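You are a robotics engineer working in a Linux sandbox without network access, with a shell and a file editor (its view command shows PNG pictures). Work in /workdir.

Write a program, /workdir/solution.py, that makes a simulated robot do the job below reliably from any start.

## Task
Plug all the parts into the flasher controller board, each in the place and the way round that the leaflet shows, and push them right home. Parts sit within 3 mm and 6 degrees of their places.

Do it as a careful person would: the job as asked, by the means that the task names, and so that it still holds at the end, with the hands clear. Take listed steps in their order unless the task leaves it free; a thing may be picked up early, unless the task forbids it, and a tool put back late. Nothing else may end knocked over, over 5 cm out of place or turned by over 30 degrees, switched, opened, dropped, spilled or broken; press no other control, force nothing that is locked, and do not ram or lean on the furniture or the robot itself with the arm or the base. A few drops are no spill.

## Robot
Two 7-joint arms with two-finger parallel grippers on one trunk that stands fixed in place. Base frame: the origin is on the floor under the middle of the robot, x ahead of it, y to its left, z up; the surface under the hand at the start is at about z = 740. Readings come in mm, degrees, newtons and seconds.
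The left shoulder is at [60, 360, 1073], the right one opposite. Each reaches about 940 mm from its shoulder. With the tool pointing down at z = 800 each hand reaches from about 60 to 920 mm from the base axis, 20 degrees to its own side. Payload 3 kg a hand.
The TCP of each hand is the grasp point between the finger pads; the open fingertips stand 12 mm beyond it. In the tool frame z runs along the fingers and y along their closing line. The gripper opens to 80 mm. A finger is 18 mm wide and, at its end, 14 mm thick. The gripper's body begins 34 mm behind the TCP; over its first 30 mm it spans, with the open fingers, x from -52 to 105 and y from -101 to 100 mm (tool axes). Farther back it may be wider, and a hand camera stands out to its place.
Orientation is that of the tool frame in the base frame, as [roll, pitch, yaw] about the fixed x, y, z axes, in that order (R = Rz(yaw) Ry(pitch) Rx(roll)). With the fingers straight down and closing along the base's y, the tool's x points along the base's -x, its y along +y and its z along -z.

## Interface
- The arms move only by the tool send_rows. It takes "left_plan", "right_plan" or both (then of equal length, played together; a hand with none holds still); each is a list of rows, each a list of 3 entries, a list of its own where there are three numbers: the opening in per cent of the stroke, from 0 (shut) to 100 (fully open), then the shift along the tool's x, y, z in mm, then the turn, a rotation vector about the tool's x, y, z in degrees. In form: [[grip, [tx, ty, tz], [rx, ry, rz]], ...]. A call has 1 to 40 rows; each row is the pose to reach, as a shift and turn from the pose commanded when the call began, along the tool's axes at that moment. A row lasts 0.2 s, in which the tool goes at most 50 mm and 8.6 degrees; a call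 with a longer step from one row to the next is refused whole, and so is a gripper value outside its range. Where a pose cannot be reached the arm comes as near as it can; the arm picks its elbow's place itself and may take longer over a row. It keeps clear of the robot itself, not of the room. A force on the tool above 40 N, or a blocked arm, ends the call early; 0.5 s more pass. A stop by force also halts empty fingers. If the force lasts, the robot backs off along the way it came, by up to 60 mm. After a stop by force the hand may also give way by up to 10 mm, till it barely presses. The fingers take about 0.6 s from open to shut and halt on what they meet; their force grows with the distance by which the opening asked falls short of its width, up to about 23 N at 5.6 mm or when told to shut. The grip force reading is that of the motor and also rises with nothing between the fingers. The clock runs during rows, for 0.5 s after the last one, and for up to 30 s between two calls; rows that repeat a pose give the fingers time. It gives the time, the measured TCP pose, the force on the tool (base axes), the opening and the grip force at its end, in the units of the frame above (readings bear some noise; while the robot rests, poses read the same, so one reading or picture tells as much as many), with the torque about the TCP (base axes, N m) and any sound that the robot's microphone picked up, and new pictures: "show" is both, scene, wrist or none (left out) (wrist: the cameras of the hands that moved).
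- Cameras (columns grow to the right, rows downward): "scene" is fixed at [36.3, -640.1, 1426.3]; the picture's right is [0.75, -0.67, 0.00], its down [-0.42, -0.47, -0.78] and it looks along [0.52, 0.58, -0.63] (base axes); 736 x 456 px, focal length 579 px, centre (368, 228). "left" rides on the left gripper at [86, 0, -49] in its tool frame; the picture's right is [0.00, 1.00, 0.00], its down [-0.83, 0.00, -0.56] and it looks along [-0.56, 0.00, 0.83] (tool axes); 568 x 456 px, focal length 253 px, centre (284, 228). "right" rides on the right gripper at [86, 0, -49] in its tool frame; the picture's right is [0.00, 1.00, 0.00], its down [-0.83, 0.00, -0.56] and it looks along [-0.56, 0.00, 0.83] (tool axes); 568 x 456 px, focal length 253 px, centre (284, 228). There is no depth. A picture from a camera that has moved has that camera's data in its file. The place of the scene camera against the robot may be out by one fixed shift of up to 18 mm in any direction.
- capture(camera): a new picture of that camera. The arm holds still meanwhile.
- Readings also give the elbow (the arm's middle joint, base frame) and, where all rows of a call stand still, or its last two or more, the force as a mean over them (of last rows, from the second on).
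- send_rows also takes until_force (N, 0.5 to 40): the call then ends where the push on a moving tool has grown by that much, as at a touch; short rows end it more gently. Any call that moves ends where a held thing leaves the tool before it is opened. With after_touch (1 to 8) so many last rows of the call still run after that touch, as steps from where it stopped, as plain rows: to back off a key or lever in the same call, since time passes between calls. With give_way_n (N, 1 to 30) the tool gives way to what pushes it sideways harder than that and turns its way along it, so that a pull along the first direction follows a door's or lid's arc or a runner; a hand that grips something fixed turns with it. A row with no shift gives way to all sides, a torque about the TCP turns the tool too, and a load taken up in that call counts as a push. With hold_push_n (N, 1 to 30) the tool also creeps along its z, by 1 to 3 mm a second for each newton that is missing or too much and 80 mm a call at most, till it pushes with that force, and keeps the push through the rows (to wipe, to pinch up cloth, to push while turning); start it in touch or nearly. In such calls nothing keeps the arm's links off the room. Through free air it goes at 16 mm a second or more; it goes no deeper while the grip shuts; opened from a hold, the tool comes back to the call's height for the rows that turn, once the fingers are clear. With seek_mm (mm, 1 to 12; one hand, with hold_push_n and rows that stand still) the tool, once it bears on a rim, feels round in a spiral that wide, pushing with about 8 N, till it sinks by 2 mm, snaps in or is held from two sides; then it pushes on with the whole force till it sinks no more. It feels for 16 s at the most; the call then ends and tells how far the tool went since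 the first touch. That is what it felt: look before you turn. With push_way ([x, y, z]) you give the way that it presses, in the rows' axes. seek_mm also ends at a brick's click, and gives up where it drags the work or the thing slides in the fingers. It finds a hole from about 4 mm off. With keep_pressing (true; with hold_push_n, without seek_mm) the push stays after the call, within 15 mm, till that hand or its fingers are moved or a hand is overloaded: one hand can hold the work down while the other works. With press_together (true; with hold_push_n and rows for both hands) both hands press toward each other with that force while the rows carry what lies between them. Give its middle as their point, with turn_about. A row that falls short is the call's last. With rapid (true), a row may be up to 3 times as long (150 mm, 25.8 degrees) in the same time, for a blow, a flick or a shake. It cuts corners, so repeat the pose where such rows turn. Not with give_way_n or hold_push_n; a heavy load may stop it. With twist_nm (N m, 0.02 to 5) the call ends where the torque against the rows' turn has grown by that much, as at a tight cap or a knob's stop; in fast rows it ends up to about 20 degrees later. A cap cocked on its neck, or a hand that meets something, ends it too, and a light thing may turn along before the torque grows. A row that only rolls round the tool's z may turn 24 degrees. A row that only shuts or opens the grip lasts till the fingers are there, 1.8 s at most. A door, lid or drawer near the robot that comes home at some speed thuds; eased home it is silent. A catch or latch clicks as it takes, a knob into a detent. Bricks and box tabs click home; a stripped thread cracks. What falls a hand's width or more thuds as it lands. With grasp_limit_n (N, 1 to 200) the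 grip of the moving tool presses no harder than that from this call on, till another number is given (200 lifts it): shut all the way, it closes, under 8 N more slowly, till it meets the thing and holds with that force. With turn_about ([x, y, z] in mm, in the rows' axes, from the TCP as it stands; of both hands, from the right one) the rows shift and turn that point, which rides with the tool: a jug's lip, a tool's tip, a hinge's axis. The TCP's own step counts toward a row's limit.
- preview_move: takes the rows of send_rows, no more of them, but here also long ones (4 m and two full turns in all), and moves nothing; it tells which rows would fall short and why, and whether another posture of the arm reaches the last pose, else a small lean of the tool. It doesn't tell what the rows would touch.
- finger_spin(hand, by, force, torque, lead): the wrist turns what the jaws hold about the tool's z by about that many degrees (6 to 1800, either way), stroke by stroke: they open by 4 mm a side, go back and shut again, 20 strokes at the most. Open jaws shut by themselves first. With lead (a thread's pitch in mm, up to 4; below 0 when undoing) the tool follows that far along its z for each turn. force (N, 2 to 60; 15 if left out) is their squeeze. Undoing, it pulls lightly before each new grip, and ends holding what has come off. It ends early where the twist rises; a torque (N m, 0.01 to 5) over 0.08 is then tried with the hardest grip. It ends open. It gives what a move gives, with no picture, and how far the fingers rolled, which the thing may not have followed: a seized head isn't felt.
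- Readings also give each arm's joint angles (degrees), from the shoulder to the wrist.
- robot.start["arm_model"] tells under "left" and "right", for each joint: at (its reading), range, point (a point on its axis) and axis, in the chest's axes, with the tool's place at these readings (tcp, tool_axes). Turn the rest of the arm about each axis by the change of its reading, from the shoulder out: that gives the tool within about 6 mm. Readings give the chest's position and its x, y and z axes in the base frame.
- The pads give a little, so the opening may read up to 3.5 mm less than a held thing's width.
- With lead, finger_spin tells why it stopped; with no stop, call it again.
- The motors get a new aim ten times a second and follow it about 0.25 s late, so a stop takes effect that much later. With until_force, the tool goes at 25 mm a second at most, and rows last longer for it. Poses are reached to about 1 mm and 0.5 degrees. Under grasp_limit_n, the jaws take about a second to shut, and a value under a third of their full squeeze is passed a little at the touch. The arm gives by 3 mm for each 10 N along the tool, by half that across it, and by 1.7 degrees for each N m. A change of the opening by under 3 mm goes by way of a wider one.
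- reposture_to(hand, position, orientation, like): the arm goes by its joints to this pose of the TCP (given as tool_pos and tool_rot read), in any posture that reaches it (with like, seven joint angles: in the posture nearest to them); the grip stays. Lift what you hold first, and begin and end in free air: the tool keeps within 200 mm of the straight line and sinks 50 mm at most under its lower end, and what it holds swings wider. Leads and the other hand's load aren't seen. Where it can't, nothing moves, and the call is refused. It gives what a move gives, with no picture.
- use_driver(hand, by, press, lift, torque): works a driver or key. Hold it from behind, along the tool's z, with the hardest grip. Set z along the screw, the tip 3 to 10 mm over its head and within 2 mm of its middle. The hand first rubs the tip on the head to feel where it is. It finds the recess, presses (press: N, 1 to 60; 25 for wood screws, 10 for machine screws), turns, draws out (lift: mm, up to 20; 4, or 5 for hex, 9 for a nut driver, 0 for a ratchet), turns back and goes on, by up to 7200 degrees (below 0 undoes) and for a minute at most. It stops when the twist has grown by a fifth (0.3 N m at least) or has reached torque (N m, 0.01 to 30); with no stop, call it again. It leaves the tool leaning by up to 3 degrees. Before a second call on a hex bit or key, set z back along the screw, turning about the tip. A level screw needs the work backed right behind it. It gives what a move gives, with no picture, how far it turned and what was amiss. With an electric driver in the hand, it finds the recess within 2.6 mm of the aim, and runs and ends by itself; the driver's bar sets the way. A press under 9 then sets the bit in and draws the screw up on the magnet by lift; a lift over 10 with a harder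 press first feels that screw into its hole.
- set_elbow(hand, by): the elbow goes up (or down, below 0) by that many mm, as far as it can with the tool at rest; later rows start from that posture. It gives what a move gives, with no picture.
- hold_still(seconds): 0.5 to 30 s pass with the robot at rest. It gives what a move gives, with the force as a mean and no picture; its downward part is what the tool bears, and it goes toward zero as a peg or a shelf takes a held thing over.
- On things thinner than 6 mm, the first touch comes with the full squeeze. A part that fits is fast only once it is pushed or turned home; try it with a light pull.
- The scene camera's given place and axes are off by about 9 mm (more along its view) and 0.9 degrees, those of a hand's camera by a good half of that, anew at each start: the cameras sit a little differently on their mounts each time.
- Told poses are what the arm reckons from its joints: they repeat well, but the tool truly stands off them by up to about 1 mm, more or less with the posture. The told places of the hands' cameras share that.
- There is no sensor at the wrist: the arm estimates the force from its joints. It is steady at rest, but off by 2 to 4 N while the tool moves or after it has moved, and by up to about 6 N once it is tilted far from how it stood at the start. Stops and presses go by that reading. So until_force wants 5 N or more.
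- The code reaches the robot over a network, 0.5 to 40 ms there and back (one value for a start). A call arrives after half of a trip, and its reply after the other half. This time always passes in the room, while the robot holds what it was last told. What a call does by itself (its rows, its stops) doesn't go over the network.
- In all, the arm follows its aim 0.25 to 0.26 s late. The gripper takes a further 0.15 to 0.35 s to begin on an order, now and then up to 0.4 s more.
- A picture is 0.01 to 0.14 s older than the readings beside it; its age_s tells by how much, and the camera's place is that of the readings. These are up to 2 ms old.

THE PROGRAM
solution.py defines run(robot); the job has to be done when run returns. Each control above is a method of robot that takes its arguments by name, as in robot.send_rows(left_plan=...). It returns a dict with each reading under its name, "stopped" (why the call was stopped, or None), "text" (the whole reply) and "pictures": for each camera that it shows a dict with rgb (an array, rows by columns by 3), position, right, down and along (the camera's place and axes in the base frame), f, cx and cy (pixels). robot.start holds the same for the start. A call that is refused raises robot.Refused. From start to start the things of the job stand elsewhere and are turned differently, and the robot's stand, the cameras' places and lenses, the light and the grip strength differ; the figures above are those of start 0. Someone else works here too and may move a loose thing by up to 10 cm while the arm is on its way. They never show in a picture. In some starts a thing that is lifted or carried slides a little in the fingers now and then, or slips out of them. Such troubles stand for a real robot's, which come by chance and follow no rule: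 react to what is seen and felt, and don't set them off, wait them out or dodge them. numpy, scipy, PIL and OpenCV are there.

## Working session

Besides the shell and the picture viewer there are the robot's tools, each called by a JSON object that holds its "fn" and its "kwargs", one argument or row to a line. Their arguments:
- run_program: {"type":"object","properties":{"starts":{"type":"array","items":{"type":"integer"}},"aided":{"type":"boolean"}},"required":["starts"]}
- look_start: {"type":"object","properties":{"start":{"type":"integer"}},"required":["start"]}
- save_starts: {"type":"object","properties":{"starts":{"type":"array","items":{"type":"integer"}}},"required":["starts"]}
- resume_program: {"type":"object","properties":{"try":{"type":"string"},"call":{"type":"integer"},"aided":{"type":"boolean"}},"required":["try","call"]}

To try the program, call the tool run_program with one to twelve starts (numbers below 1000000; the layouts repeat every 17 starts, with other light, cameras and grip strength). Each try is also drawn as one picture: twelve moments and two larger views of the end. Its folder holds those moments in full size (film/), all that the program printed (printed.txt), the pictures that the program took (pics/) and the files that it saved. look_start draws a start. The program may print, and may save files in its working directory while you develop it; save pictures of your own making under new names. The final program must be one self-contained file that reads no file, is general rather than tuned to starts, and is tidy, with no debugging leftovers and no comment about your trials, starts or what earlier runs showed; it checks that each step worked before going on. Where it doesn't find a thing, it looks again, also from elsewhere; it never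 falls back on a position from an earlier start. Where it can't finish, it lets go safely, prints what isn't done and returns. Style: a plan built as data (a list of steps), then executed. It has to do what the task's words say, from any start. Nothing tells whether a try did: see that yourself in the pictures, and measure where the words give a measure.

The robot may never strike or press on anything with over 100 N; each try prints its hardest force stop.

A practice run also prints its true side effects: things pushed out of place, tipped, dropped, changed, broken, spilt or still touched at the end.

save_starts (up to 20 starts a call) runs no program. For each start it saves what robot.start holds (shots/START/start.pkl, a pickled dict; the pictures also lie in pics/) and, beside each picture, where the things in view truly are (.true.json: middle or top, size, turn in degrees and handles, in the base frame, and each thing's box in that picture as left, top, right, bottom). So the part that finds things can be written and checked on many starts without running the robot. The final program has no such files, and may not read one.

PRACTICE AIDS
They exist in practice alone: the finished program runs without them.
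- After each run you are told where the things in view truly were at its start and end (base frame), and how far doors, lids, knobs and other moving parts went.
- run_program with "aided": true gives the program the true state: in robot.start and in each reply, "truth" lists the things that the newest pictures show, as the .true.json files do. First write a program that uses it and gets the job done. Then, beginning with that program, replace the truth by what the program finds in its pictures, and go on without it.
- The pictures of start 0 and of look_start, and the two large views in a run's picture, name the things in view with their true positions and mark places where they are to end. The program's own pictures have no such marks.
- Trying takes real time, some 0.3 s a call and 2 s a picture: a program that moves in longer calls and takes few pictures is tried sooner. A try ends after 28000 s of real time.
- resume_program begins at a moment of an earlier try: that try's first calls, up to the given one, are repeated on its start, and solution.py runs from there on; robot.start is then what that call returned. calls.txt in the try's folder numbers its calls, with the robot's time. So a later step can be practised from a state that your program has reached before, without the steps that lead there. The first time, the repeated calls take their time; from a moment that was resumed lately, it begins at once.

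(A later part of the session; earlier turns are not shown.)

```bash
cd /workdir; cat src/a_geometry* src/b_shapes* src/c_kit*
```

```text
"""Plugs the thirteen parts into the flasher controller board, in the leaflet's order.

Lengths are in mm and angles in degrees; a pose is a 4 x 4 matrix.
"""
import contextlib
import copy
import functools
import itertools
import math
from dataclasses import dataclass, field, replace

import cv2
import numpy as np
from scipy.optimize import least_squares
from scipy.spatial import ConvexHull
from scipy.spatial.transform import Rotation

# ----------------------------------------------------------------------------------------------
# Geometry
# ----------------------------------------------------------------------------------------------

X, Y, Z = np.eye(3)


def pose(rotation=None, position=(0, 0, 0)):
    result = np.eye(4)
    if rotation is not None:
        result[:3, :3] = rotation
    result[:3, 3] = position
    return result


def shift(*position):
    return pose(position=np.ravel(position))


def rotation_by(vector):
    """The rotation matrix of a rotation vector."""
    return cv2.Rodrigues(np.radians(np.asarray(vector, float)))[0]


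def rotation_vector(rotation):
    return Rotation.from_matrix(rotation[:3, :3]).as_rotvec(degrees=True)


def turn(axis, angle):
    return pose(rotation_by(axis * angle))


def inverse(transform):
    back = transform[:3, :3].T
    return pose(back, -back @ transform[:3, 3])


def apply(transform, points):
    return np.asarray(points, float) @ transform[:3, :3].T + transform[:3, 3]


def nudged(transform, step):
    """The pose after a step (shift and rotation vector) along its own axes."""
    return transform @ pose(rotation_by(step[3:]), step[:3])


def step_between(first, second):
    relative = inverse(first) @ second
    return np.r_[relative[:3, 3], rotation_vector(relative)]


def adjoint(transform):
    """Takes a small step along a frame's own axes to the frame in which its pose is given."""
    rotation = transform[:3, :3]
    lever = np.radians(np.cross(transform[:3, 3], rotation.T).T)
    return np.block([[rotation, lever], [np.zeros((3, 3)), rotation]])


def unit(vectors):
    return vectors / (np.linalg.norm(vectors, axis=-1, keepdims=True) + 1e-12)


def dot(first, second):
    return np.sum(first * second, axis=-1)


def distance(first, second):
    return float(np.linalg.norm(first[:3, 3] - second[:3, 3]))


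def wrap(angle):
    return (angle + 180) % 360 - 180


def bearing(vector):
    return math.degrees(math.atan2(vector[1], vector[0]))


def angle_between(first, second):
    return math.degrees(math.acos(np.clip(first @ second, -1, 1)))


def tool_pose(position, yaw=0, tilt=0):
    """Fingers down; at yaw 0 the camera is on the robot's side, and a tilt above 0 raises it."""
    return shift(position) @ turn(Z, yaw) @ turn(Y, 180 + tilt)


def tool_yaw(tool):
    return bearing(tool[:3, 1]) - 90


def tool_tilt(tool):
    return math.degrees(math.atan2(tool[2, 0], -tool[2, 2]))


class Boxes:
    """A set of oriented boxes, for collision tests."""

    def __init__(self, centres=(), axes=(), halves=()):
        self.centres = np.reshape(centres, (-1, 3))
        self.axes = np.reshape(axes, (-1, 3, 3))
        self.halves = np.reshape(halves, (-1, 3))

    @classmethod
    def spanning(cls, *spans):
        """Boxes along the axes, each given as (x0, x1, y0, y1, z0, z1)."""
        spans = np.reshape(spans, (-1, 3, 2)).astype(float)
        return cls(spans.mean(2), np.tile(np.eye(3), (len(spans), 1, 1)), np.ptp(spans, axis=2) / 2)

    def at(self, transform):
        return Boxes(apply(transform, self.centres), transform[:3, :3] @ self.axes, self.halves)

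    def __add__(self, other):
        return Boxes(np.vstack([self.centres, other.centres]), np.vstack([self.axes, other.axes]),
                     np.vstack([self.halves, other.halves]))

    @property
    def lowest(self):
        return np.min(self.centres[:, 2] - dot(np.abs(self.axes[:, 2]), self.halves))

    def only(self, chosen):
        return Boxes(self.centres[chosen], self.axes[chosen], self.halves[chosen])

    def within(self, point, radius):
        return self.only(self.distances(point)[0] < radius)

    def distances(self, points):
        """How far each point is from each box."""
        local = (np.reshape(points, (-1, 3)) - self.centres[:, None]) @ self.axes
        beyond = np.maximum(np.abs(local) - self.halves[:, None], 0)
        return np.sqrt(np.einsum("bpi,bpi->pb", beyond, beyond))

    def gap(self, other, enough=30.0):
        """The least gap to another set, by separating axes; below 0 where they overlap."""
        reach = np.linalg.norm(self.halves, axis=1)[:, None] + enough
        mine, theirs = np.nonzero(other.distances(self.centres) < reach)
        if not len(mine):
            return enough
        a, b = self.axes[mine].transpose(0, 2, 1), other.axes[theirs].transpose(0, 2, 1)
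        crossed = np.cross(a[:, :, None], b[:, None]).reshape(-1, 9, 3)
        length = np.linalg.norm(crossed, axis=2, keepdims=True)
        crossed = np.where(length > 1e-3, crossed / (length + 1e-9), a[:, :1])
        ways = np.concatenate([a, b, crossed], axis=1)
        apart = np.abs(ways @ (other.centres[theirs] - self.centres[mine])[:, :, None])
        apart -= np.abs(ways @ self.axes[mine]) @ self.halves[mine][:, :, None]
        apart -= np.abs(ways @ other.axes[theirs]) @ other.halves[theirs][:, :, None]
        return min(enough, float(apart.max(axis=1).min()))




# ----------------------------------------------------------------------------------------------
# Shapes
# ----------------------------------------------------------------------------------------------

# Each material's colour where the bench looks (140, 140, 140), and how widely its shade varies.
PALETTE = {
    "bench": (140, 140, 140, 0.12), "black": (44, 42, 41, 0.35), "white": (205, 195, 182, 0.25),
    "metal": (150, 144, 138, 0.45), "grey": (93, 91, 90, 0.3), "pink": (204, 147, 149, 0.3),
    "laminate": (40, 84, 48, 0.3), "green": (62, 112, 56, 0.35), "orange": (170, 85, 36, 0.35),
    "red": (172, 50, 44, 0.3), "yellow": (207, 165, 42, 0.3), "blue": (52, 82, 156, 0.3),
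    "navy": (45, 56, 100, 0.3), "teal": (47, 81, 112, 0.3), "brass": (100, 84, 44, 0.5),
    "cream": (175, 160, 130, 0.3), "tape": (195, 168, 65, 0.2), "shadow": (100, 100, 100, 0.2),
    "unknown": (90, 90, 90, 1.0),
}
MATERIAL = {name: number for number, name in enumerate(PALETTE)}


class Solid:
    """A convex body of one material, its edges rounded by a radius."""

    def __init__(self, corners, material, rounding=0.0):
        self.corners, self.material, self.rounding = np.array(corners, float), material, rounding
        hull = ConvexHull(self.corners)
        planes, face = np.unique(hull.equations.round(5) + 0.0, axis=0, return_inverse=True)
        self.normals, self.offsets = planes[:, :3], -planes[:, 3]
        self.edges = [(*np.intersect1d(hull.simplices[a], hull.simplices[b]), face[a], face[b])
                      for a, others in enumerate(hull.neighbors) for b in others if face[a] < face[b]]
        self.low, self.high = self.corners.min(0), self.corners.max(0)
        self.centre, self.radius = (self.low + self.high) / 2, np.linalg.norm(self.high - self.low) / 2

    def at(self, transform):
        return Solid(apply(transform, self.corners), self.material, self.rounding)


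def block(x, y, z, material, rounding=0.0):
    """A box; each extent is a pair of bounds, or a width about 0."""
    spans = [span if np.ndim(span) else (-span / 2, span / 2) for span in (x, y, z)]
    return Solid(list(itertools.product(*spans)), material, rounding)


def about(middle, width):
    return middle - width / 2, middle + width / 2


def drum(radii, heights, material, sides=24):
    """A round body about z, with a radius for each height."""
    angles = np.linspace(0, 2 * np.pi, sides, endpoint=False)
    return Solid([(radius * math.cos(a), radius * math.sin(a), z)
                  for radius, z in zip(itertools.cycle(radii), heights) for a in angles], material)


def mark(x, y, z, material):
    """A patch of colour, or the mouth of a hole, on a face that looks up."""
    return block(x, y, (z - 0.05, z + 0.05), material)


def blade(width, length, material):
    """A flat contact that hangs from the origin, broad along x, with a tapered end."""
    outline = [(width / 2, 0), (width / 2, 1.5 - length), (width / 2 - 1, -length)]
    return Solid([(side * x, y, z) for x, z in outline for side in (-1, 1) for y in (-0.4, 0.4)], material)


class Model:
    """Solids that belong together, with points spread along their edges."""

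    def __init__(self, solids, spacing=1.0):
        self.solids = solids
        self.corners = np.vstack([solid.corners for solid in solids])
        self.centre = (self.corners.min(0) + self.corners.max(0)) / 2
        self.radius = np.linalg.norm(self.corners - self.centre, axis=1).max()
        self.materials = np.array([MATERIAL[solid.material] for solid in solids] + [-1])
        bulky = [solid for solid in solids if min(solid.high - solid.low) > 0.5]
        self.boxes = Boxes.spanning(*(np.c_[solid.low, solid.high] for solid in bulky))
        rows = []
        for number, solid in enumerate(solids):
            for first, second, face, other in solid.edges:
                start, way = solid.corners[first], solid.corners[second] - solid.corners[first]
                length = np.linalg.norm(way)
                count = min(max(round(length / spacing), 1), 40)
                rows += [(*(start + way * (k + 0.5) / count), *(way / length), *solid.normals[face],
                          *solid.normals[other], min(length / count, spacing), solid.rounding, number)
                         for k in range(count if length > 0.5 else 0)]
        self.edge_points = np.array(rows)

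    def cast(self, eyes, rays):
        """For rays of unit length: how far each goes, the solid it meets (or -1) and the normal there."""
        eyes = np.broadcast_to(eyes, rays.shape)
        depth, met, normal = np.full(len(rays), np.inf), np.full(len(rays), -1), np.zeros(rays.shape)
        ahead = dot(self.centre - eyes, rays)
        close = np.flatnonzero(dot(self.centre - eyes, self.centre - eyes) - ahead ** 2 < self.radius ** 2)
        if not len(close):
            return depth, met, normal
        eyes, rays = eyes[close], rays[close]
        eye_along, eye_square = dot(eyes, rays), dot(eyes, eyes)
        for number, solid in enumerate(self.solids):
            centre = solid.centre
            miss = centre @ centre - 2 * eyes @ centre + eye_square - (rays @ centre - eye_along) ** 2
            some = np.flatnonzero(miss < solid.radius ** 2)
            if not len(some):
                continue
            slope = solid.normals @ rays[some].T + 1e-12
            cut = (solid.offsets[:, None] - solid.normals @ eyes[some].T) / slope
            enter, leave = np.where(slope < 0, cut, -np.inf), np.where(slope > 0, cut, np.inf).min(0)
            near = enter.max(0)
            hit = (near > 0) & (near < leave) & (near < depth[close[some]])
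            index = close[some[hit]]
            depth[index], met[index], normal[index] = near[hit], number, solid.normals[enter[:, hit].argmax(0)]
        return depth, met, normal


@dataclass(eq=False)
class Thing:
    """A model at a pose; doubt is the covariance of a step along the pose's own axes."""
    model: Model
    pose: np.ndarray
    doubt: np.ndarray = None

    @property
    def centre(self):
        return apply(self.pose, self.model.centre)

    @property
    def boxes(self):
        return self.model.boxes.at(self.pose)


def doubt_of(where, sigmas, frame=None):
    """A pose's covariance, from deviations along a frame's axes: the base's, put at the pose, if none."""
    frame = shift(where[:3, 3]) if frame is None else frame
    spread = adjoint(inverse(where) @ frame) * np.asarray(sigmas, float)
    return spread @ spread.T


def cast(things, eye, rays):
    """How far rays go among things, and the material (-1 for none) and normal that they meet."""
    depth, material, normal = np.full(len(rays), np.inf), np.full(len(rays), -1), np.zeros(rays.shape)
    for thing in things:
        rotation = thing.pose[:3, :3]
        reached, met, facing = thing.model.cast((eye - thing.pose[:3, 3]) @ rotation, rays @ rotation)
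        nearer = reached < depth
        depth[nearer], material[nearer] = reached[nearer], thing.model.materials[met[nearer]]
        normal[nearer] = facing[nearer] @ rotation.T
    return depth, material, normal


# ----------------------------------------------------------------------------------------------
# The kit. A part's origin is where it bears on its socket; at home its axes are the board's:
# x to the right, y to the back, z up.
# ----------------------------------------------------------------------------------------------

def plug_model(poles, material):
    width, places = 5.08 * poles + 1.2, 5.08 * (np.arange(poles) - (poles - 1) / 2)
    half = width / 2 - 1.35
    stub = [(side * (x - cut), y - math.copysign(cut, y), z) for side in (-1, 1)
            for x, y in ((half, 3.3), (half, -1.1), (half - 2.2, -3.3)) for z, cut in ((0, 0), (-7.3, 0), (-8, 0.5))]
    screw = drum([1.8], (0, 0.3), "metal", 10).at(turn(X, 90))
    return Model([block(width, 14, (0, 15), material, 0.4), Solid(stub, material)]
                 + [screw.at(shift(x, -7, 9.2)) for x in places]
                 + [mark(about(x, 3.3), (0, 4.4), 15.1, "black") for x in places])


def relay_model():
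    return Model([block(23, 15.5, (0, 26), "black", 0.6), mark(about(-8.25, 4), 13.2, 26.1, "white")]
                 + [blade(6.4, 11, "brass").at(shift(x, 0, 0) @ turn(Z, 90)) for x in (-7.5, -1.4)]
                 + [blade(4.8, 11, "brass").at(shift(6.5, y, 0)) for y in (-4.2, 4.2)])


def card_model():
    return Model([block(40, 1.6, (0, 31.3), "navy"), block(27.6, 1.6, (-8.5, 0), "brass"),
                  block((-12, 8), (-3.9, -0.8), (15.5, 23.5), "black"),
                  block((12, 16.2), (-4, -0.8), (7, 20.5), "metal", 1.0)])


def fuse_model(material):
    return Model([block(18.4, 3.8, (0, 10.5), material, 0.2), block(19, 4.8, (10.5, 12.4), material, 0.3)]
                 + [blade(5.3, 6.9, "metal").at(shift(x, 0, 0)) for x in (-4.6, 4.6)])


def buzzer_model():
    return Model([drum((11.5, 11.5, 10.4), (0, 14.9, 16), "white", 32), drum([2], (16, 16.1), "black", 12)]
                 + [blade(3.2, 8, "metal").at(shift(x, 0, 0) @ turn(Z, 90)) for x in (-6, 6)])


def knob_model():
    return Model([drum([10.9], (0, 2.3), "black"), drum((9.3, 8.3, 7.5), (2.3, 17.2, 18), "black"),
                  drum([6.75], (18, 18.1), "white")])


RELAY_SOCKET = [block(26.3, 19.3, (-12.5, 0), "grey"), mark(about(-16.1, 2.9), 16.4, -12.5, "white")]
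COLUMNS = (-90, -48, -6)

# Each socket: where its part's origin belongs on the board, and its solids about that point.
SOCKETS = {
    "12 V IN": ((88, 44, 9.9), [block(24.7, 12.7, (-9.9, 0), "orange")]),
    "TIMER": ((62, 4, 10.9), [block(40.4, 9.5, (-10.9, 0), "cream")]),
    "BUZZER": ((40, -38, 9.4), [block(23.1, 12.1, (-9.4, 0), "black")]),
    "RATE": ((92, -38, 7.7), [block(13.8, 13.8, (-7.7, 0), "teal"), drum([3], (0, 9), "metal", 12)]),
    **{f"LAMP {k}": ((x, 44, 9.9), [block(19.5, 12.7, (-9.9, 0), "green")]) for k, x in enumerate(COLUMNS, 1)},
    **{f"RELAY {k}": ((x, 2, 12.5), RELAY_SOCKET) for k, x in enumerate(COLUMNS, 1)},
    **{f"FUSE {k}": ((x, -40, 9.9), [block(23.1, 9.1, (-9.9, 0), "black")]) for k, x in enumerate(COLUMNS, 1)},
}

BOARD_HEIGHT, PLATE_HEIGHT, HOLDER_HEIGHT = 26.6, 6.3, 17.0
BOARD = Model([block(230, 130, (-1.6, 0), "laminate"),
               block(251.3, 159.6, (-BOARD_HEIGHT, PLATE_HEIGHT - BOARD_HEIGHT), "metal", 1.0),
               block((-124, -112.5), 124, (-20.3, 1.9), "black"),
               block((112.5, 124), 124, (-20.3, 1.9), "black")]
              + [solid.at(shift(place)) for place, solids in SOCKETS.values() for solid in solids], 2.0)
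LEAFLET = Model([Solid([(x, y, z) for x in (-210, 210) for y, z in ((0, 0), (193, 0), (145, 265))], "white")], 10.0)
LEAFLET.boxes = Boxes.spanning((-212, 212, 0, 120, 0, 305)).at(turn(X, -28.7))
TAPE = Model([mark(13, 1600, 0.05, "tape")], 20.0)
HOLDER = Model([block(96, 136, (3, HOLDER_HEIGHT), "pink"), block(100, 140, (0, 3), "black")], 3.0)
BENCH = Model([block(4000, 4000, (-30, 0), "bench")], 500.0)


@dataclass(eq=False)
class Hold:
    """A box on a part that the fingers can pinch along the y of its frame."""
    frame: np.ndarray
    size: np.ndarray


def holds(yaws, x, y, z):
    """The holds that close across a box at these yaws; a quarter turn swaps its sides."""
    box = block(x, y, z, "unknown")
    size = box.high - box.low
    return [Hold(shift(box.centre) @ turn(Z, yaw), size[[1, 0, 2]] if yaw == 90 and len(yaws) < 3 else size) for yaw in yaws]


@dataclass(eq=False)
class Kind:
    """A kind of part.

    turns: the yaws that leave it the same. ups: its axes that may point up at rest.
    depth: how far it goes into its socket. stands: whether it can be stood on the bench.
    """
    name: str
    model: Model
    colour: str
    turns: tuple
    ups: tuple
    holds: list
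    depth: float
    stands: bool = True

    def __post_init__(self):
        self.lengthwise = Hold(shift(self.model.centre) @ turn(X, 90), np.ptp(self.model.corners, axis=0)[[0, 2, 1]])
        self.rests = []
        for up in map(unit, np.array(self.ups, float)):
            axis = unit(np.cross(up, Z)) if abs(up[2]) < 0.999 else X
            tipped = turn(axis, angle_between(up, Z))
            foot = [*apply(tipped, self.model.centre)[:2], apply(tipped, self.model.corners)[:, 2].min()]
            self.rests.append(shift(-np.array(foot)) @ tipped)


ROUND, ALL_ROUND = tuple(range(0, 360, 30)), range(0, 180, 15)
ANY_FACE = (Z, -Y, Y, X, -X, -Z)
ORANGE_PLUG, GREEN_PLUG = (
    Kind(f"{colour} plug", plug_model(poles, colour), colour, (0,), ANY_FACE,
         holds((0, 90), 5.08 * poles + 1.2, 14, (0, 15)), 8) for colour, poles in (("orange", 4), ("green", 3)))
RELAY = Kind("relay", relay_model(), "black", (0,), ANY_FACE, holds((0, 90), 23, 15.5, (0, 26)), 11)
CARD = Kind("timer card", card_model(), "navy", (0,), (Z, -Y, (0, 1, 0.12)),
            holds([0], (-12, 8), (-3.9, 0.8), (15.5, 23.5)) + holds([90], 40, 1.6, (0, 31.3))
            + holds([90], (-12, 16.2), (-3.9, -0.8), (14.5, 21.5)), 8.5, stands=False)
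KNOB = Kind("knob", knob_model(), "black", ROUND, (Z, (0, 1, -0.15), -Z), holds(ALL_ROUND, 10, 18, (3, 17)), 9)
BUZZER = Kind("buzzer", buzzer_model(), "white", (0, 180), (Z, Y, X, -Z), holds(ALL_ROUND, 10, 23, (0, 15)), 8)
RED_FUSE, YELLOW_FUSE, BLUE_FUSE = (
    Kind(f"{colour} fuse", fuse_model(colour), colour, (0, 180), ((0, 1, 0.035), X, -Z),
         holds((0, 90), 18.8, 4.2, (0, 12.4)), 6.9, stands=False) for colour in ("red", "yellow", "blue"))
KINDS = (ORANGE_PLUG, GREEN_PLUG, RELAY, CARD, KNOB, BUZZER, RED_FUSE, YELLOW_FUSE, BLUE_FUSE)
```

```bash
cd /workdir; cat src/d_vision* src/e_scene*
```

```text
# ----------------------------------------------------------------------------------------------
# Pictures, and fitting models to them
# ----------------------------------------------------------------------------------------------

def colour_features(rgb):
    """Two axes of hue and saturation, and the logarithm of brightness."""
    red, green, blue = np.moveaxis(np.asarray(rgb, np.float32), -1, 0)
    level = (red + green + blue) / 3 + 20
    return np.stack([(red - green) / level, (red + green - 2 * blue) / (1.73 * level), np.log(level)], -1)


def colour_classes():
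    """Each material's mean features, and a matrix that turns an offset from them into deviations."""
    means = colour_features([colour[:3] for colour in PALETTE.values()])
    scales = []
    for (name, (*_, shade)), mean in zip(PALETTE.items(), means):
        saturation, hue = math.hypot(*mean[:2]), bearing(mean)
        least = {"bench": 0.025, "shadow": 0.035, "black": 0.07, "unknown": 0.5}.get(name, 0.04)
        sigmas = least + 0.16 * saturation, least + 0.03 * saturation, shade
        scales.append(rotation_by(Z * hue) / sigmas)
    return means, np.array(scales, np.float32)


CLASS_MEANS, CLASS_SCALES = colour_classes()


def likelihoods(features):
    """How likely features are for each material, along a new last axis."""
    flat = features.reshape(-1, 3)
    result = np.empty((len(flat), len(PALETTE)), np.float32)
    for number, (mean, scale) in enumerate(zip(CLASS_MEANS, CLASS_SCALES)):
        offset = (flat - mean) @ scale
        result[:, number] = np.linalg.det(scale) / (1 + np.einsum("ij,ij->i", offset, offset) / 7) ** 5
    return result.reshape(*features.shape[:-1], len(PALETTE))


def hand_shape(opening):
    """What the hand hides from its own camera, in the tool's axes and a little too large."""
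    half = opening / 2 - 1
    solids = [block(66, 210, (-130, -33), "unknown")]
    for side in (-1, 1):
        tip = itertools.product((-10.5, 10.5), (side * half, side * (half + 17)), (-9, 13.5))
        root = [(x, side * (half + out), z) for x in (-12.5, 12.5)
                for out, z in ((4, -7), (18, -3), (31, -22), (31, -34), (4, -34))]
        solids += [Solid(list(tip), "unknown"), Solid(root, "unknown")]
    return Model(solids, 100.0)


def pads(opening):
    """The dark finger pads, in the tool's axes."""
    outline = [(side * x, z) for side in (-1, 1) for x, z in ((9, -5.8), (9, 7), (7.6, 10), (4.6, 11.5))]
    return Model([Solid([(x, side * (opening / 2 + y), z) for x, z in outline for y in (0.4, 9.1)], "black")
                  for side in (-1, 1)])


class Picture:
    """A picture from a hand's camera. The camera has a mount (its pose on the tool) and a tint."""

    def __init__(self, shot, camera, tool, opening):
        self.raw, self.camera, self.tool = shot["rgb"], camera, tool
        self.focal, self.middle = shot["f"], np.array([shot["cx"], shot["cy"]]) - 0.5
        self.size = np.array(self.raw.shape[1::-1])
        self.opening, self.hand = opening, [Thing(hand_shape(opening), tool)]
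        coarse = np.stack(np.meshgrid(*(np.arange(0, side + 4, 4) for side in self.size)), -1)
        hidden = cast(self.hand, self.eye, self.rays(coarse.reshape(-1, 2)))[1] >= 0
        self.clear = (~hidden).reshape(coarse.shape[:2]).astype(np.float32)
        self.develop()

    def develop(self):
        """Takes out the camera's tint and the unevenness of the light."""
        self.colours = self.raw.astype(np.float32) / self.camera.tint
        self.colours *= 140 / self.bench_level()[..., None]
        self.features = colour_features(cv2.GaussianBlur(self.colours, (0, 0), 0.5))

    @property
    def pose(self):
        return self.tool @ self.camera.mount

    @property
    def eye(self):
        return self.pose[:3, 3]

    def taken_from(self, tool):
        """The same picture with the tool put at another pose, for things that ride with the tool."""
        moved = copy.copy(self)
        moved.tool, moved.hand = tool, [Thing(part.model, tool) for part in self.hand]
        return moved

    def bench_level(self):
        """How bright the bench is, or would be, around each pixel."""
        small = cv2.resize(self.colours, None, fx=0.25, fy=0.25, interpolation=cv2.INTER_AREA)
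        features, level = colour_features(small), small.mean(2)
        plain = (np.hypot(features[..., 0], features[..., 1]) < 0.035) & (level > 55)
        on_board = cv2.morphologyEx(np.uint8(features[..., 0] < -0.25), cv2.MORPH_CLOSE, np.ones((19, 19)))
        plain &= (self.clear[:len(level), :level.shape[1]] > 0) & (on_board == 0)
        usual = np.median(level[plain]) if plain.sum() > 50 else 140.0
        weight = (plain & (level > 0.5 * usual) & (level < 1.5 * usual)).astype(np.float32)
        weight = cv2.erode(weight, np.ones((2, 2)))
        local = (cv2.GaussianBlur(level * weight, (0, 0), 6) + 0.05 * usual) / (
            cv2.GaussianBlur(weight, (0, 0), 6) + 0.05)
        return cv2.resize(local.astype(np.float32), tuple(self.size))

    def project(self, points):
        local = apply(inverse(self.pose), points)
        return self.middle + self.focal * local[..., :2] / np.maximum(local[..., 2:], 1)

    def rays(self, pixels):
        flat = (np.asarray(pixels, float) - self.middle) / self.focal
        return unit(np.concatenate([flat, np.ones_like(flat[..., :1])], -1)) @ self.pose[:3, :3].T

    def on_level(self, pixels, height):
        """Where the rays of pixels come down to a height."""
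        rays = self.rays(pixels)
        return self.eye + rays * (height - self.eye[2]) / np.minimum(rays[..., 2:], -1e-3)

    def inside(self, pixels, margin=0):
        return np.all((pixels >= margin) & (pixels <= self.size - 1 - margin), axis=-1)

    def scale(self, point):
        """Pixels to a mm at a point."""
        return self.focal / max(apply(inverse(self.pose), point)[2], 1)

    def obliquity(self, point):
        """How much a ball at a point is drawn out in the picture."""
        return 1 / max(unit(point - self.eye) @ self.pose[:3, 2], 0.5)

    def coarse_shares(self):
        return self.shares(np.stack(np.meshgrid(*(np.arange(0.5, side, 2) for side in self.size)), -1))

    def shares(self, pixels):
        """How the belief about each pixel is shared among the materials."""
        likely = likelihoods(sample(self.features, pixels))
        return likely / likely.sum(-1, keepdims=True)


def sample(image, pixels):
    """An image's values between its pixels, for an array of places."""
    flat = np.asarray(pixels, np.float32).reshape(-1, 2)
    padded = np.pad(flat, ((0, 256 - len(flat) % 256), (0, 0))).reshape(-1, 256, 2)
    values = cv2.remap(image, padded, None, cv2.INTER_LINEAR, borderMode=cv2.BORDER_REPLICATE)
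    return values.reshape(-1, *image.shape[2:])[:len(flat)].reshape(*np.shape(pixels)[:-1], *image.shape[2:])


@dataclass
class Edges:
    """Points on the edges that a model shows in a picture, and the way across each in the picture."""
    points: np.ndarray
    pixels: np.ndarray
    across: np.ndarray
    weight: np.ndarray
    inner: np.ndarray
    outer: np.ndarray


def visible_edges(picture, thing, others):
    table = thing.model.edge_points
    eye = apply(inverse(thing.pose), picture.eye)
    sight = unit(table[:, :3] - eye)
    first, second = dot(table[:, 6:9], sight) < 0, dot(table[:, 9:12], sight) < 0
    crease = first & second & (dot(table[:, 6:9], table[:, 9:12]) < 0.6)
    keep = ((first != second) | crease) & picture.inside(picture.project(apply(thing.pose, table[:, :3])), 6)
    table, sight, crease = table[keep], sight[keep], crease[keep]
    along, corner = table[:, 3:6], table[:, 6:9] + table[:, 9:12]
    outward = unit(np.cross(along, sight))
    outward *= np.where(dot(outward, corner) < 0, -1, 1)[:, None]
    points = table[:, :3] + table[:, 13:14] * (np.where(crease[:, None], unit(corner), outward) - corner)
    world, ahead, aside = (apply(thing.pose, points + way) for way in (0, 0.1 * along, 0.1 * outward))
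    pixels = picture.project(world)
    tangent = picture.project(ahead) - pixels
    across = unit(tangent)[:, ::-1] * (1, -1)
    across *= np.sign(dot(across, picture.project(aside) - pixels))[:, None]

    rays = picture.rays(np.concatenate([pixels - 1.6 * across, pixels + 1.6 * across]))
    depth, material, normal = cast([*others, *picture.hand, thing], picture.eye, rays)
    own_depth, met, _ = thing.model.cast(eye, rays[:len(pixels)] @ thing.pose[:3, :3])
    (inner_depth, outer_depth), (inner, outer) = depth.reshape(2, -1), material.reshape(2, -1)
    reach = np.linalg.norm(world - picture.eye, axis=1)
    slack = 1 + 4 * reach / picture.focal
    differ = (inner != outer) | (dot(*normal.reshape(2, -1, 3)) < 0.6)
    good = ((met == table[:, 14]) & (inner_depth > own_depth - 0.01) & (outer_depth > reach - slack) & differ
            & (outer != MATERIAL["unknown"]))
    weight = np.minimum(table[:, 12] * np.linalg.norm(tangent, axis=1) / 0.25, 1)
    weight *= np.where(inner == outer, 0.35, 1)
    return Edges(*(values[good] for values in (points, pixels, across, weight, inner, outer)))


def find_edges(picture, edges, reach):
    """How far across each edge the picture shows it, in pixels, and how clearly (0 to 1)."""
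    steps = np.arange(-reach - 2, reach + 2.1, 0.5)
    line = edges.pixels[:, None] + steps[:, None] * edges.across[:, None]
    side = edges.across[:, None, ::-1] * (1, -1)
    profile = sum(sample(picture.colours, line + k * side) for k in (-0.8, 0, 0.8)) / 3
    slope = np.linalg.norm(profile[:, 5:-1] - profile[:, 1:-5], axis=2)
    level = (profile[:, 5:-1] + profile[:, 1:-5]).mean(2)[:, 1:-1] / 2
    before, here, after = slope[:, :-2], slope[:, 1:-1], slope[:, 2:]
    rows = np.arange(len(line))
    likely = likelihoods(colour_features(profile))
    share = np.sqrt(likely[rows, :, edges.inner] / likely.max(2))
    proper = share[:, :-8] * np.where((edges.inner == edges.outer)[:, None], 1, 1 - 0.6 * share[:, 8:])
    contrast = here / (here + 10 + 0.15 * level) * (0.3 + 0.7 * proper)
    merit = np.where((here > before) & (here >= after), contrast, 0) * np.exp(-0.7 * (steps[4:-4] / reach) ** 2)
    best = rows, merit.argmax(1)
    bend = np.minimum(before[best] - 2 * here[best] + after[best], -1e-6)
    fraction = np.clip((before[best] - after[best]) / (2 * bend), -0.5, 0.5)
    return steps[4:-4][best[1]] + 0.5 * fraction, np.where(merit[best] > 0, contrast[best], 0)


def edge_slopes(picture, where, edges):
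    """By how many pixels each edge moves across for a step of the model."""
    to_camera = inverse(picture.pose) @ where
    local = apply(to_camera, edges.points)
    pull = np.c_[edges.across, -dot(edges.across, local[:, :2]) / local[:, 2]] * picture.focal / local[:, 2:]
    pull = pull @ to_camera[:3, :3]
    return np.c_[pull, np.radians(np.cross(edges.points, pull))]


def fit(guess, pictures, others, reaches=(5, 3, 2, 1.5)):
    """The thing, moved within its doubt to where its edges lie on those of the pictures."""
    thing, known = guess, np.linalg.inv(guess.doubt)
    for reach in reaches:
        slopes, offsets, weights = [np.zeros((0, 6))], [[]], [[]]
        for picture in pictures:
            edges = visible_edges(picture, thing, others)
            if len(edges.points):
                offset, clarity = find_edges(picture, edges, reach)
                slopes.append(edge_slopes(picture, thing.pose, edges))
                offsets.append(offset)
                weights.append(edges.weight * clarity * 3)
        slopes, offsets, weights = np.vstack(slopes), np.concatenate(offsets), np.concatenate(weights)
        pull_back, step = known @ step_between(guess.pose, thing.pose), np.zeros(6)
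        for width in reach * np.array([1, 0.6, 0.4, 0.3, 0.3]):
            weighted = slopes.T * (weights / (1 + ((offsets - slopes @ step) / width) ** 2))
            doubt = np.linalg.inv(weighted @ slopes + known)
            step = doubt @ (weighted @ offsets - pull_back)
        thing = replace(guess, pose=nudged(thing.pose, step), doubt=doubt)
    return thing


def edge_support(thing, pictures, others):
    """How clearly the pictures show the thing's edges where they should be (0 to 1)."""
    found, total = 0.0, 3.0
    for picture in pictures:
        edges = visible_edges(picture, thing, others)
        if len(edges.points):
            offset, clarity = find_edges(picture, edges, 1.5)
            found += edges.weight @ (clarity * np.exp(-0.5 * (offset / 0.7) ** 2))
            total += edges.weight.sum()
    return found / total


# ----------------------------------------------------------------------------------------------
# Finding the big things, and calibrating the cameras on the board
# ----------------------------------------------------------------------------------------------

BENCH_ABOUT = 740.0
MAP_STEP = 3.0
MAP_GRID = np.stack(np.meshgrid(np.arange(150, 1150, MAP_STEP), np.arange(-750, 750, MAP_STEP)), -1)


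def seen_at(picture, points):
    """The pixels of points, and which of them the picture shows past its own hand."""
    pixels = picture.project(points)
    return pixels, picture.inside(pixels) & (sample(picture.clear, pixels / 4) > 0.99)


def map_of(pictures, materials, height):
    """From above: how surely each place at a height shows these materials (-1 to 1; 0 if unseen)."""
    points = np.dstack([MAP_GRID, np.full(MAP_GRID.shape[:2], height)])
    total, count = np.zeros((2, *MAP_GRID.shape[:2]), np.float32)
    for picture in pictures:
        pixels, seen = seen_at(picture, points)
        total[seen] += 2 * picture.shares(pixels[seen])[:, [MATERIAL[name] for name in materials]].sum(1) - 1
        count += seen
    return total / np.maximum(count, 1)


def best_place(shown, model, materials, window, yaws):
    """How well (-1 to 1), and where at best, a window about a model's origin matches a map."""
    span = int(math.hypot(*window) / MAP_STEP)
    steps = np.arange(-span, span + 1) * MAP_STEP
    grid = np.stack(np.meshgrid(steps, steps, [1000.0]), -1).reshape(-1, 3)
    met = model.cast(grid, np.tile(-Z, (len(grid), 1)))[1]
    within = np.all(np.abs(grid[:, :2]) <= window, axis=1)
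    marked = np.isin(model.materials[met], [MATERIAL[name] for name in materials])
    wanted, unwanted = within & marked, within & ~marked
    pattern = np.float32(wanted / wanted.sum() - unwanted / unwanted.sum()).reshape(len(steps), -1) / 2
    best = (-1.0, None)
    for yaw in yaws:
        kernel = cv2.warpAffine(pattern, cv2.getRotationMatrix2D((span, span), -float(yaw), 1), pattern.shape)
        _, score, _, (column, row) = cv2.minMaxLoc(cv2.filter2D(shown, -1, kernel, borderType=cv2.BORDER_CONSTANT))
        if score > best[0]:
            best = (score, shift(*MAP_GRID[row, column], 0) @ turn(Z, yaw))
    return best


def find_board(picture, yaws=range(0, 360, 4)):
    """The board as one picture shows it, or None."""
    height, greens = BENCH_ABOUT + BOARD_HEIGHT, ("laminate", "green")
    score, flat = best_place(map_of([picture], greens, height + 4), BOARD, greens, (128, 76), yaws)
    if score < 0.25:
        return None
    start, around = shift(0, 0, height) @ flat, [Thing(BENCH, shift(0, 0, height - 60))]
    guess = Thing(BOARD, start, doubt_of(start, (10, 10, 15, 1, 1, 4)))
    board = fit(guess, [picture], around, (12, 9, 7, 5, 4, 3, 2, 1.5))
    return board if edge_support(board, [picture], around) > 0.25 else None


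def tint_of(picture, board):
    """The camera's colour cast, from the bare bench before and behind the board."""
    points = [(x, side * y, -BOARD_HEIGHT) for x in range(-150, 150, 6) for y in range(100, 150, 6)
              for side in (-1, 1)]
    pixels, seen = seen_at(picture, apply(board.pose, points))
    colours = sample(cv2.blur(picture.raw, (5, 5)), pixels[seen]) + 1.0
    return np.median(colours / colours.mean(1, keepdims=True), axis=0).astype(np.float32)


TOOL_DOUBT = np.array([0.4, 0.4, 0.4, 0.06, 0.06, 0.06])


def centre_on_pads(camera, pictures):
    """Shifts a camera's mount so that the open fingers lie where its pictures show them."""
    riding = [picture.taken_from(np.eye(4)) for picture in pictures if picture.camera is camera]
    for picture in riding:
        picture.hand = []
    guess = Thing(pads(riding[0].opening), np.eye(4), doubt_of(np.eye(4), (3, 3, 3, 0.01, 0.01, 0.01)))
    found = fit(guess, riding, [], (9, 6, 4, 2, 1.5))
    if edge_support(found, riding, []) > 0.25:
        camera.mount = shift(-found.pose[:3, 3]) @ camera.mount
        camera.pad_point = apply(inverse(camera.mount), np.zeros(3))


def calibrate(sightings):
    """Sets the cameras' mounts so that their sightings of the board agree, and gives the board's pose.

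    A sighting is a picture, the board's pose in that camera's axes, and the doubt of that pose.
    """
    cameras = list({picture.camera: None for picture, *_ in sightings})
    mounts, first = [camera.mount for camera in cameras], sightings[0][0].pose @ sightings[0][1]
    scales = [np.linalg.inv(np.linalg.cholesky(4 * doubt + doubt_of(first, TOOL_DOUBT, picture.tool)))
              for picture, _, doubt in sightings]

    def settle(steps):
        for camera, mount, step in zip(cameras, mounts, steps.reshape(-1, 6)[1:]):
            camera.mount = nudged(mount, step)
        return nudged(first, steps[:6])

    def misfit(steps):
        board = settle(steps)
        errors = [scale @ step_between(picture.pose @ local, board)
                  for (picture, local, _), scale in zip(sightings, scales)]
        errors += [step_between(camera.told, camera.mount) / (10, 10, 10, 2, 2, 2) for camera in cameras]
        errors += [apply(camera.mount, camera.pad_point) / 0.1 for camera in cameras if camera.pad_point is not None]
        return np.concatenate([*errors, board[2, :2] / 0.0005, [(board[2, 3] - BENCH_ABOUT - BOARD_HEIGHT) / 2]])

    return settle(least_squares(misfit, np.zeros(6 + 6 * len(cameras)), loss="soft_l1", f_scale=2).x)


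ON_BENCH = np.array([8, 8, 0.01, 0.01, 0.01, 4])


def find_fittings(pictures, board, bench):
    """The parts holders, the leaflet and the tape, as far as the pictures show them."""
    level, found = bench.pose[2, 3], []
    facing = bearing(board.pose[:3, 0])

    for model, materials, height, window, yaws, count in (
            (HOLDER, ["pink"], HOLDER_HEIGHT, (60, 80), np.arange(0, 180, 4), 2),
            (LEAFLET, ["white", "cream", "metal"], 0, (240, 30), facing + np.arange(-30, 31, 1.5), 1),
            (TAPE, ["tape", "yellow"], 0, (16, 200), facing + np.arange(-10, 11), 1)):
        shown = map_of(pictures, materials, level + height)
        for _ in range(count):
            score, flat = best_place(shown, model, materials, window, yaws)
            if score > 0.35:
                start = shift(0, 0, level) @ flat
                guess = Thing(model, start, doubt_of(start, ON_BENCH))
                found.append(fit(guess, pictures, [bench, board, *found], (7, 4, 2)))
                shown[np.linalg.norm(MAP_GRID - flat[:2, 3], axis=2) < 85] = -1
    return found


CELL = 8.0
CELLS = np.stack(np.meshgrid(np.arange(150, 1200, CELL), np.arange(-850, 850, CELL)), -1)


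def bare_bench(picture):
    """Which of a picture's coarse pixels show the bench, in light or shade, or the tape on it."""
    names = ("bench", "shadow", "tape")
    bare = picture.coarse_shares[..., [MATERIAL[name] for name in names]].sum(-1) > 0.5
    return np.float32(cv2.morphologyEx(np.uint8(bare), cv2.MORPH_CLOSE, np.ones((3, 3))))


def map_clutter(pictures, bench, known):
    """Boxes round whatever else stands on the bench, and the cells where the bench is free.

    A place is empty if some picture shows the bench, or a known thing, through it.
    """
    level, heights = bench.pose[2, 3], np.array([0, 10, 25, 45, 70, 100, 135, 175])
    points = np.stack([np.dstack([CELLS, np.full(CELLS.shape[:2], level + height)]) for height in heights])
    views, bare, empty = np.zeros((3, *points.shape[:3]))
    for picture in pictures:
        pixels = np.stack(np.meshgrid(*(np.arange(0.5, side, 2) for side in picture.size)), -1)
        covered = cast(known, picture.eye, picture.rays(pixels[::2, ::2].reshape(-1, 2)))[1] >= 0
        covered = cv2.dilate(np.float32(covered).reshape(pixels[::2, ::2].shape[:2]), np.ones((5, 5)))
        pixels, seen = seen_at(picture, points)
        seen &= picture.rays(pixels)[..., 2] < -0.35
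        views += seen
        through = seen & (sample(bare_bench(picture), pixels / 2) > 0.9)
        bare += through
        empty += through | (seen & (sample(covered, pixels / 4) > 0.9))
    free, sure = (cv2.morphologyEx(np.uint8(count[0] > 0.5 * views[0]), cv2.MORPH_OPEN, np.ones((5, 5))) for count in (empty, bare))
    _, labels, stats, _ = cv2.connectedComponentsWithStats(free)
    outline = cv2.convexHull(cv2.findNonZero(sure * (labels == 1 + stats[1:, 4].argmax())))
    on_bench = cv2.erode(cv2.fillConvexPoly(np.zeros_like(free), outline, 1), np.ones((3, 3))) > 0
    layers = np.cumprod((empty == 0) & (views > 0) & on_bench, axis=0).sum(0)
    tops = np.where(layers > 1, np.r_[heights, 220][layers], 0)
    tops = tops[:len(tops) // 2 * 2, :tops.shape[1] // 2 * 2].reshape(len(tops) // 2, 2, -1, 2).max(axis=(1, 3))
    spans = [(*about(x, 2 * CELL), *about(y, 2 * CELL), level, level + tops[row, column])
             for row, column in np.argwhere(tops) for x, y in [CELLS[2 * row, 2 * column] + CELL / 2]]
    return Boxes.spanning(*spans), (free > 0) & on_bench
```

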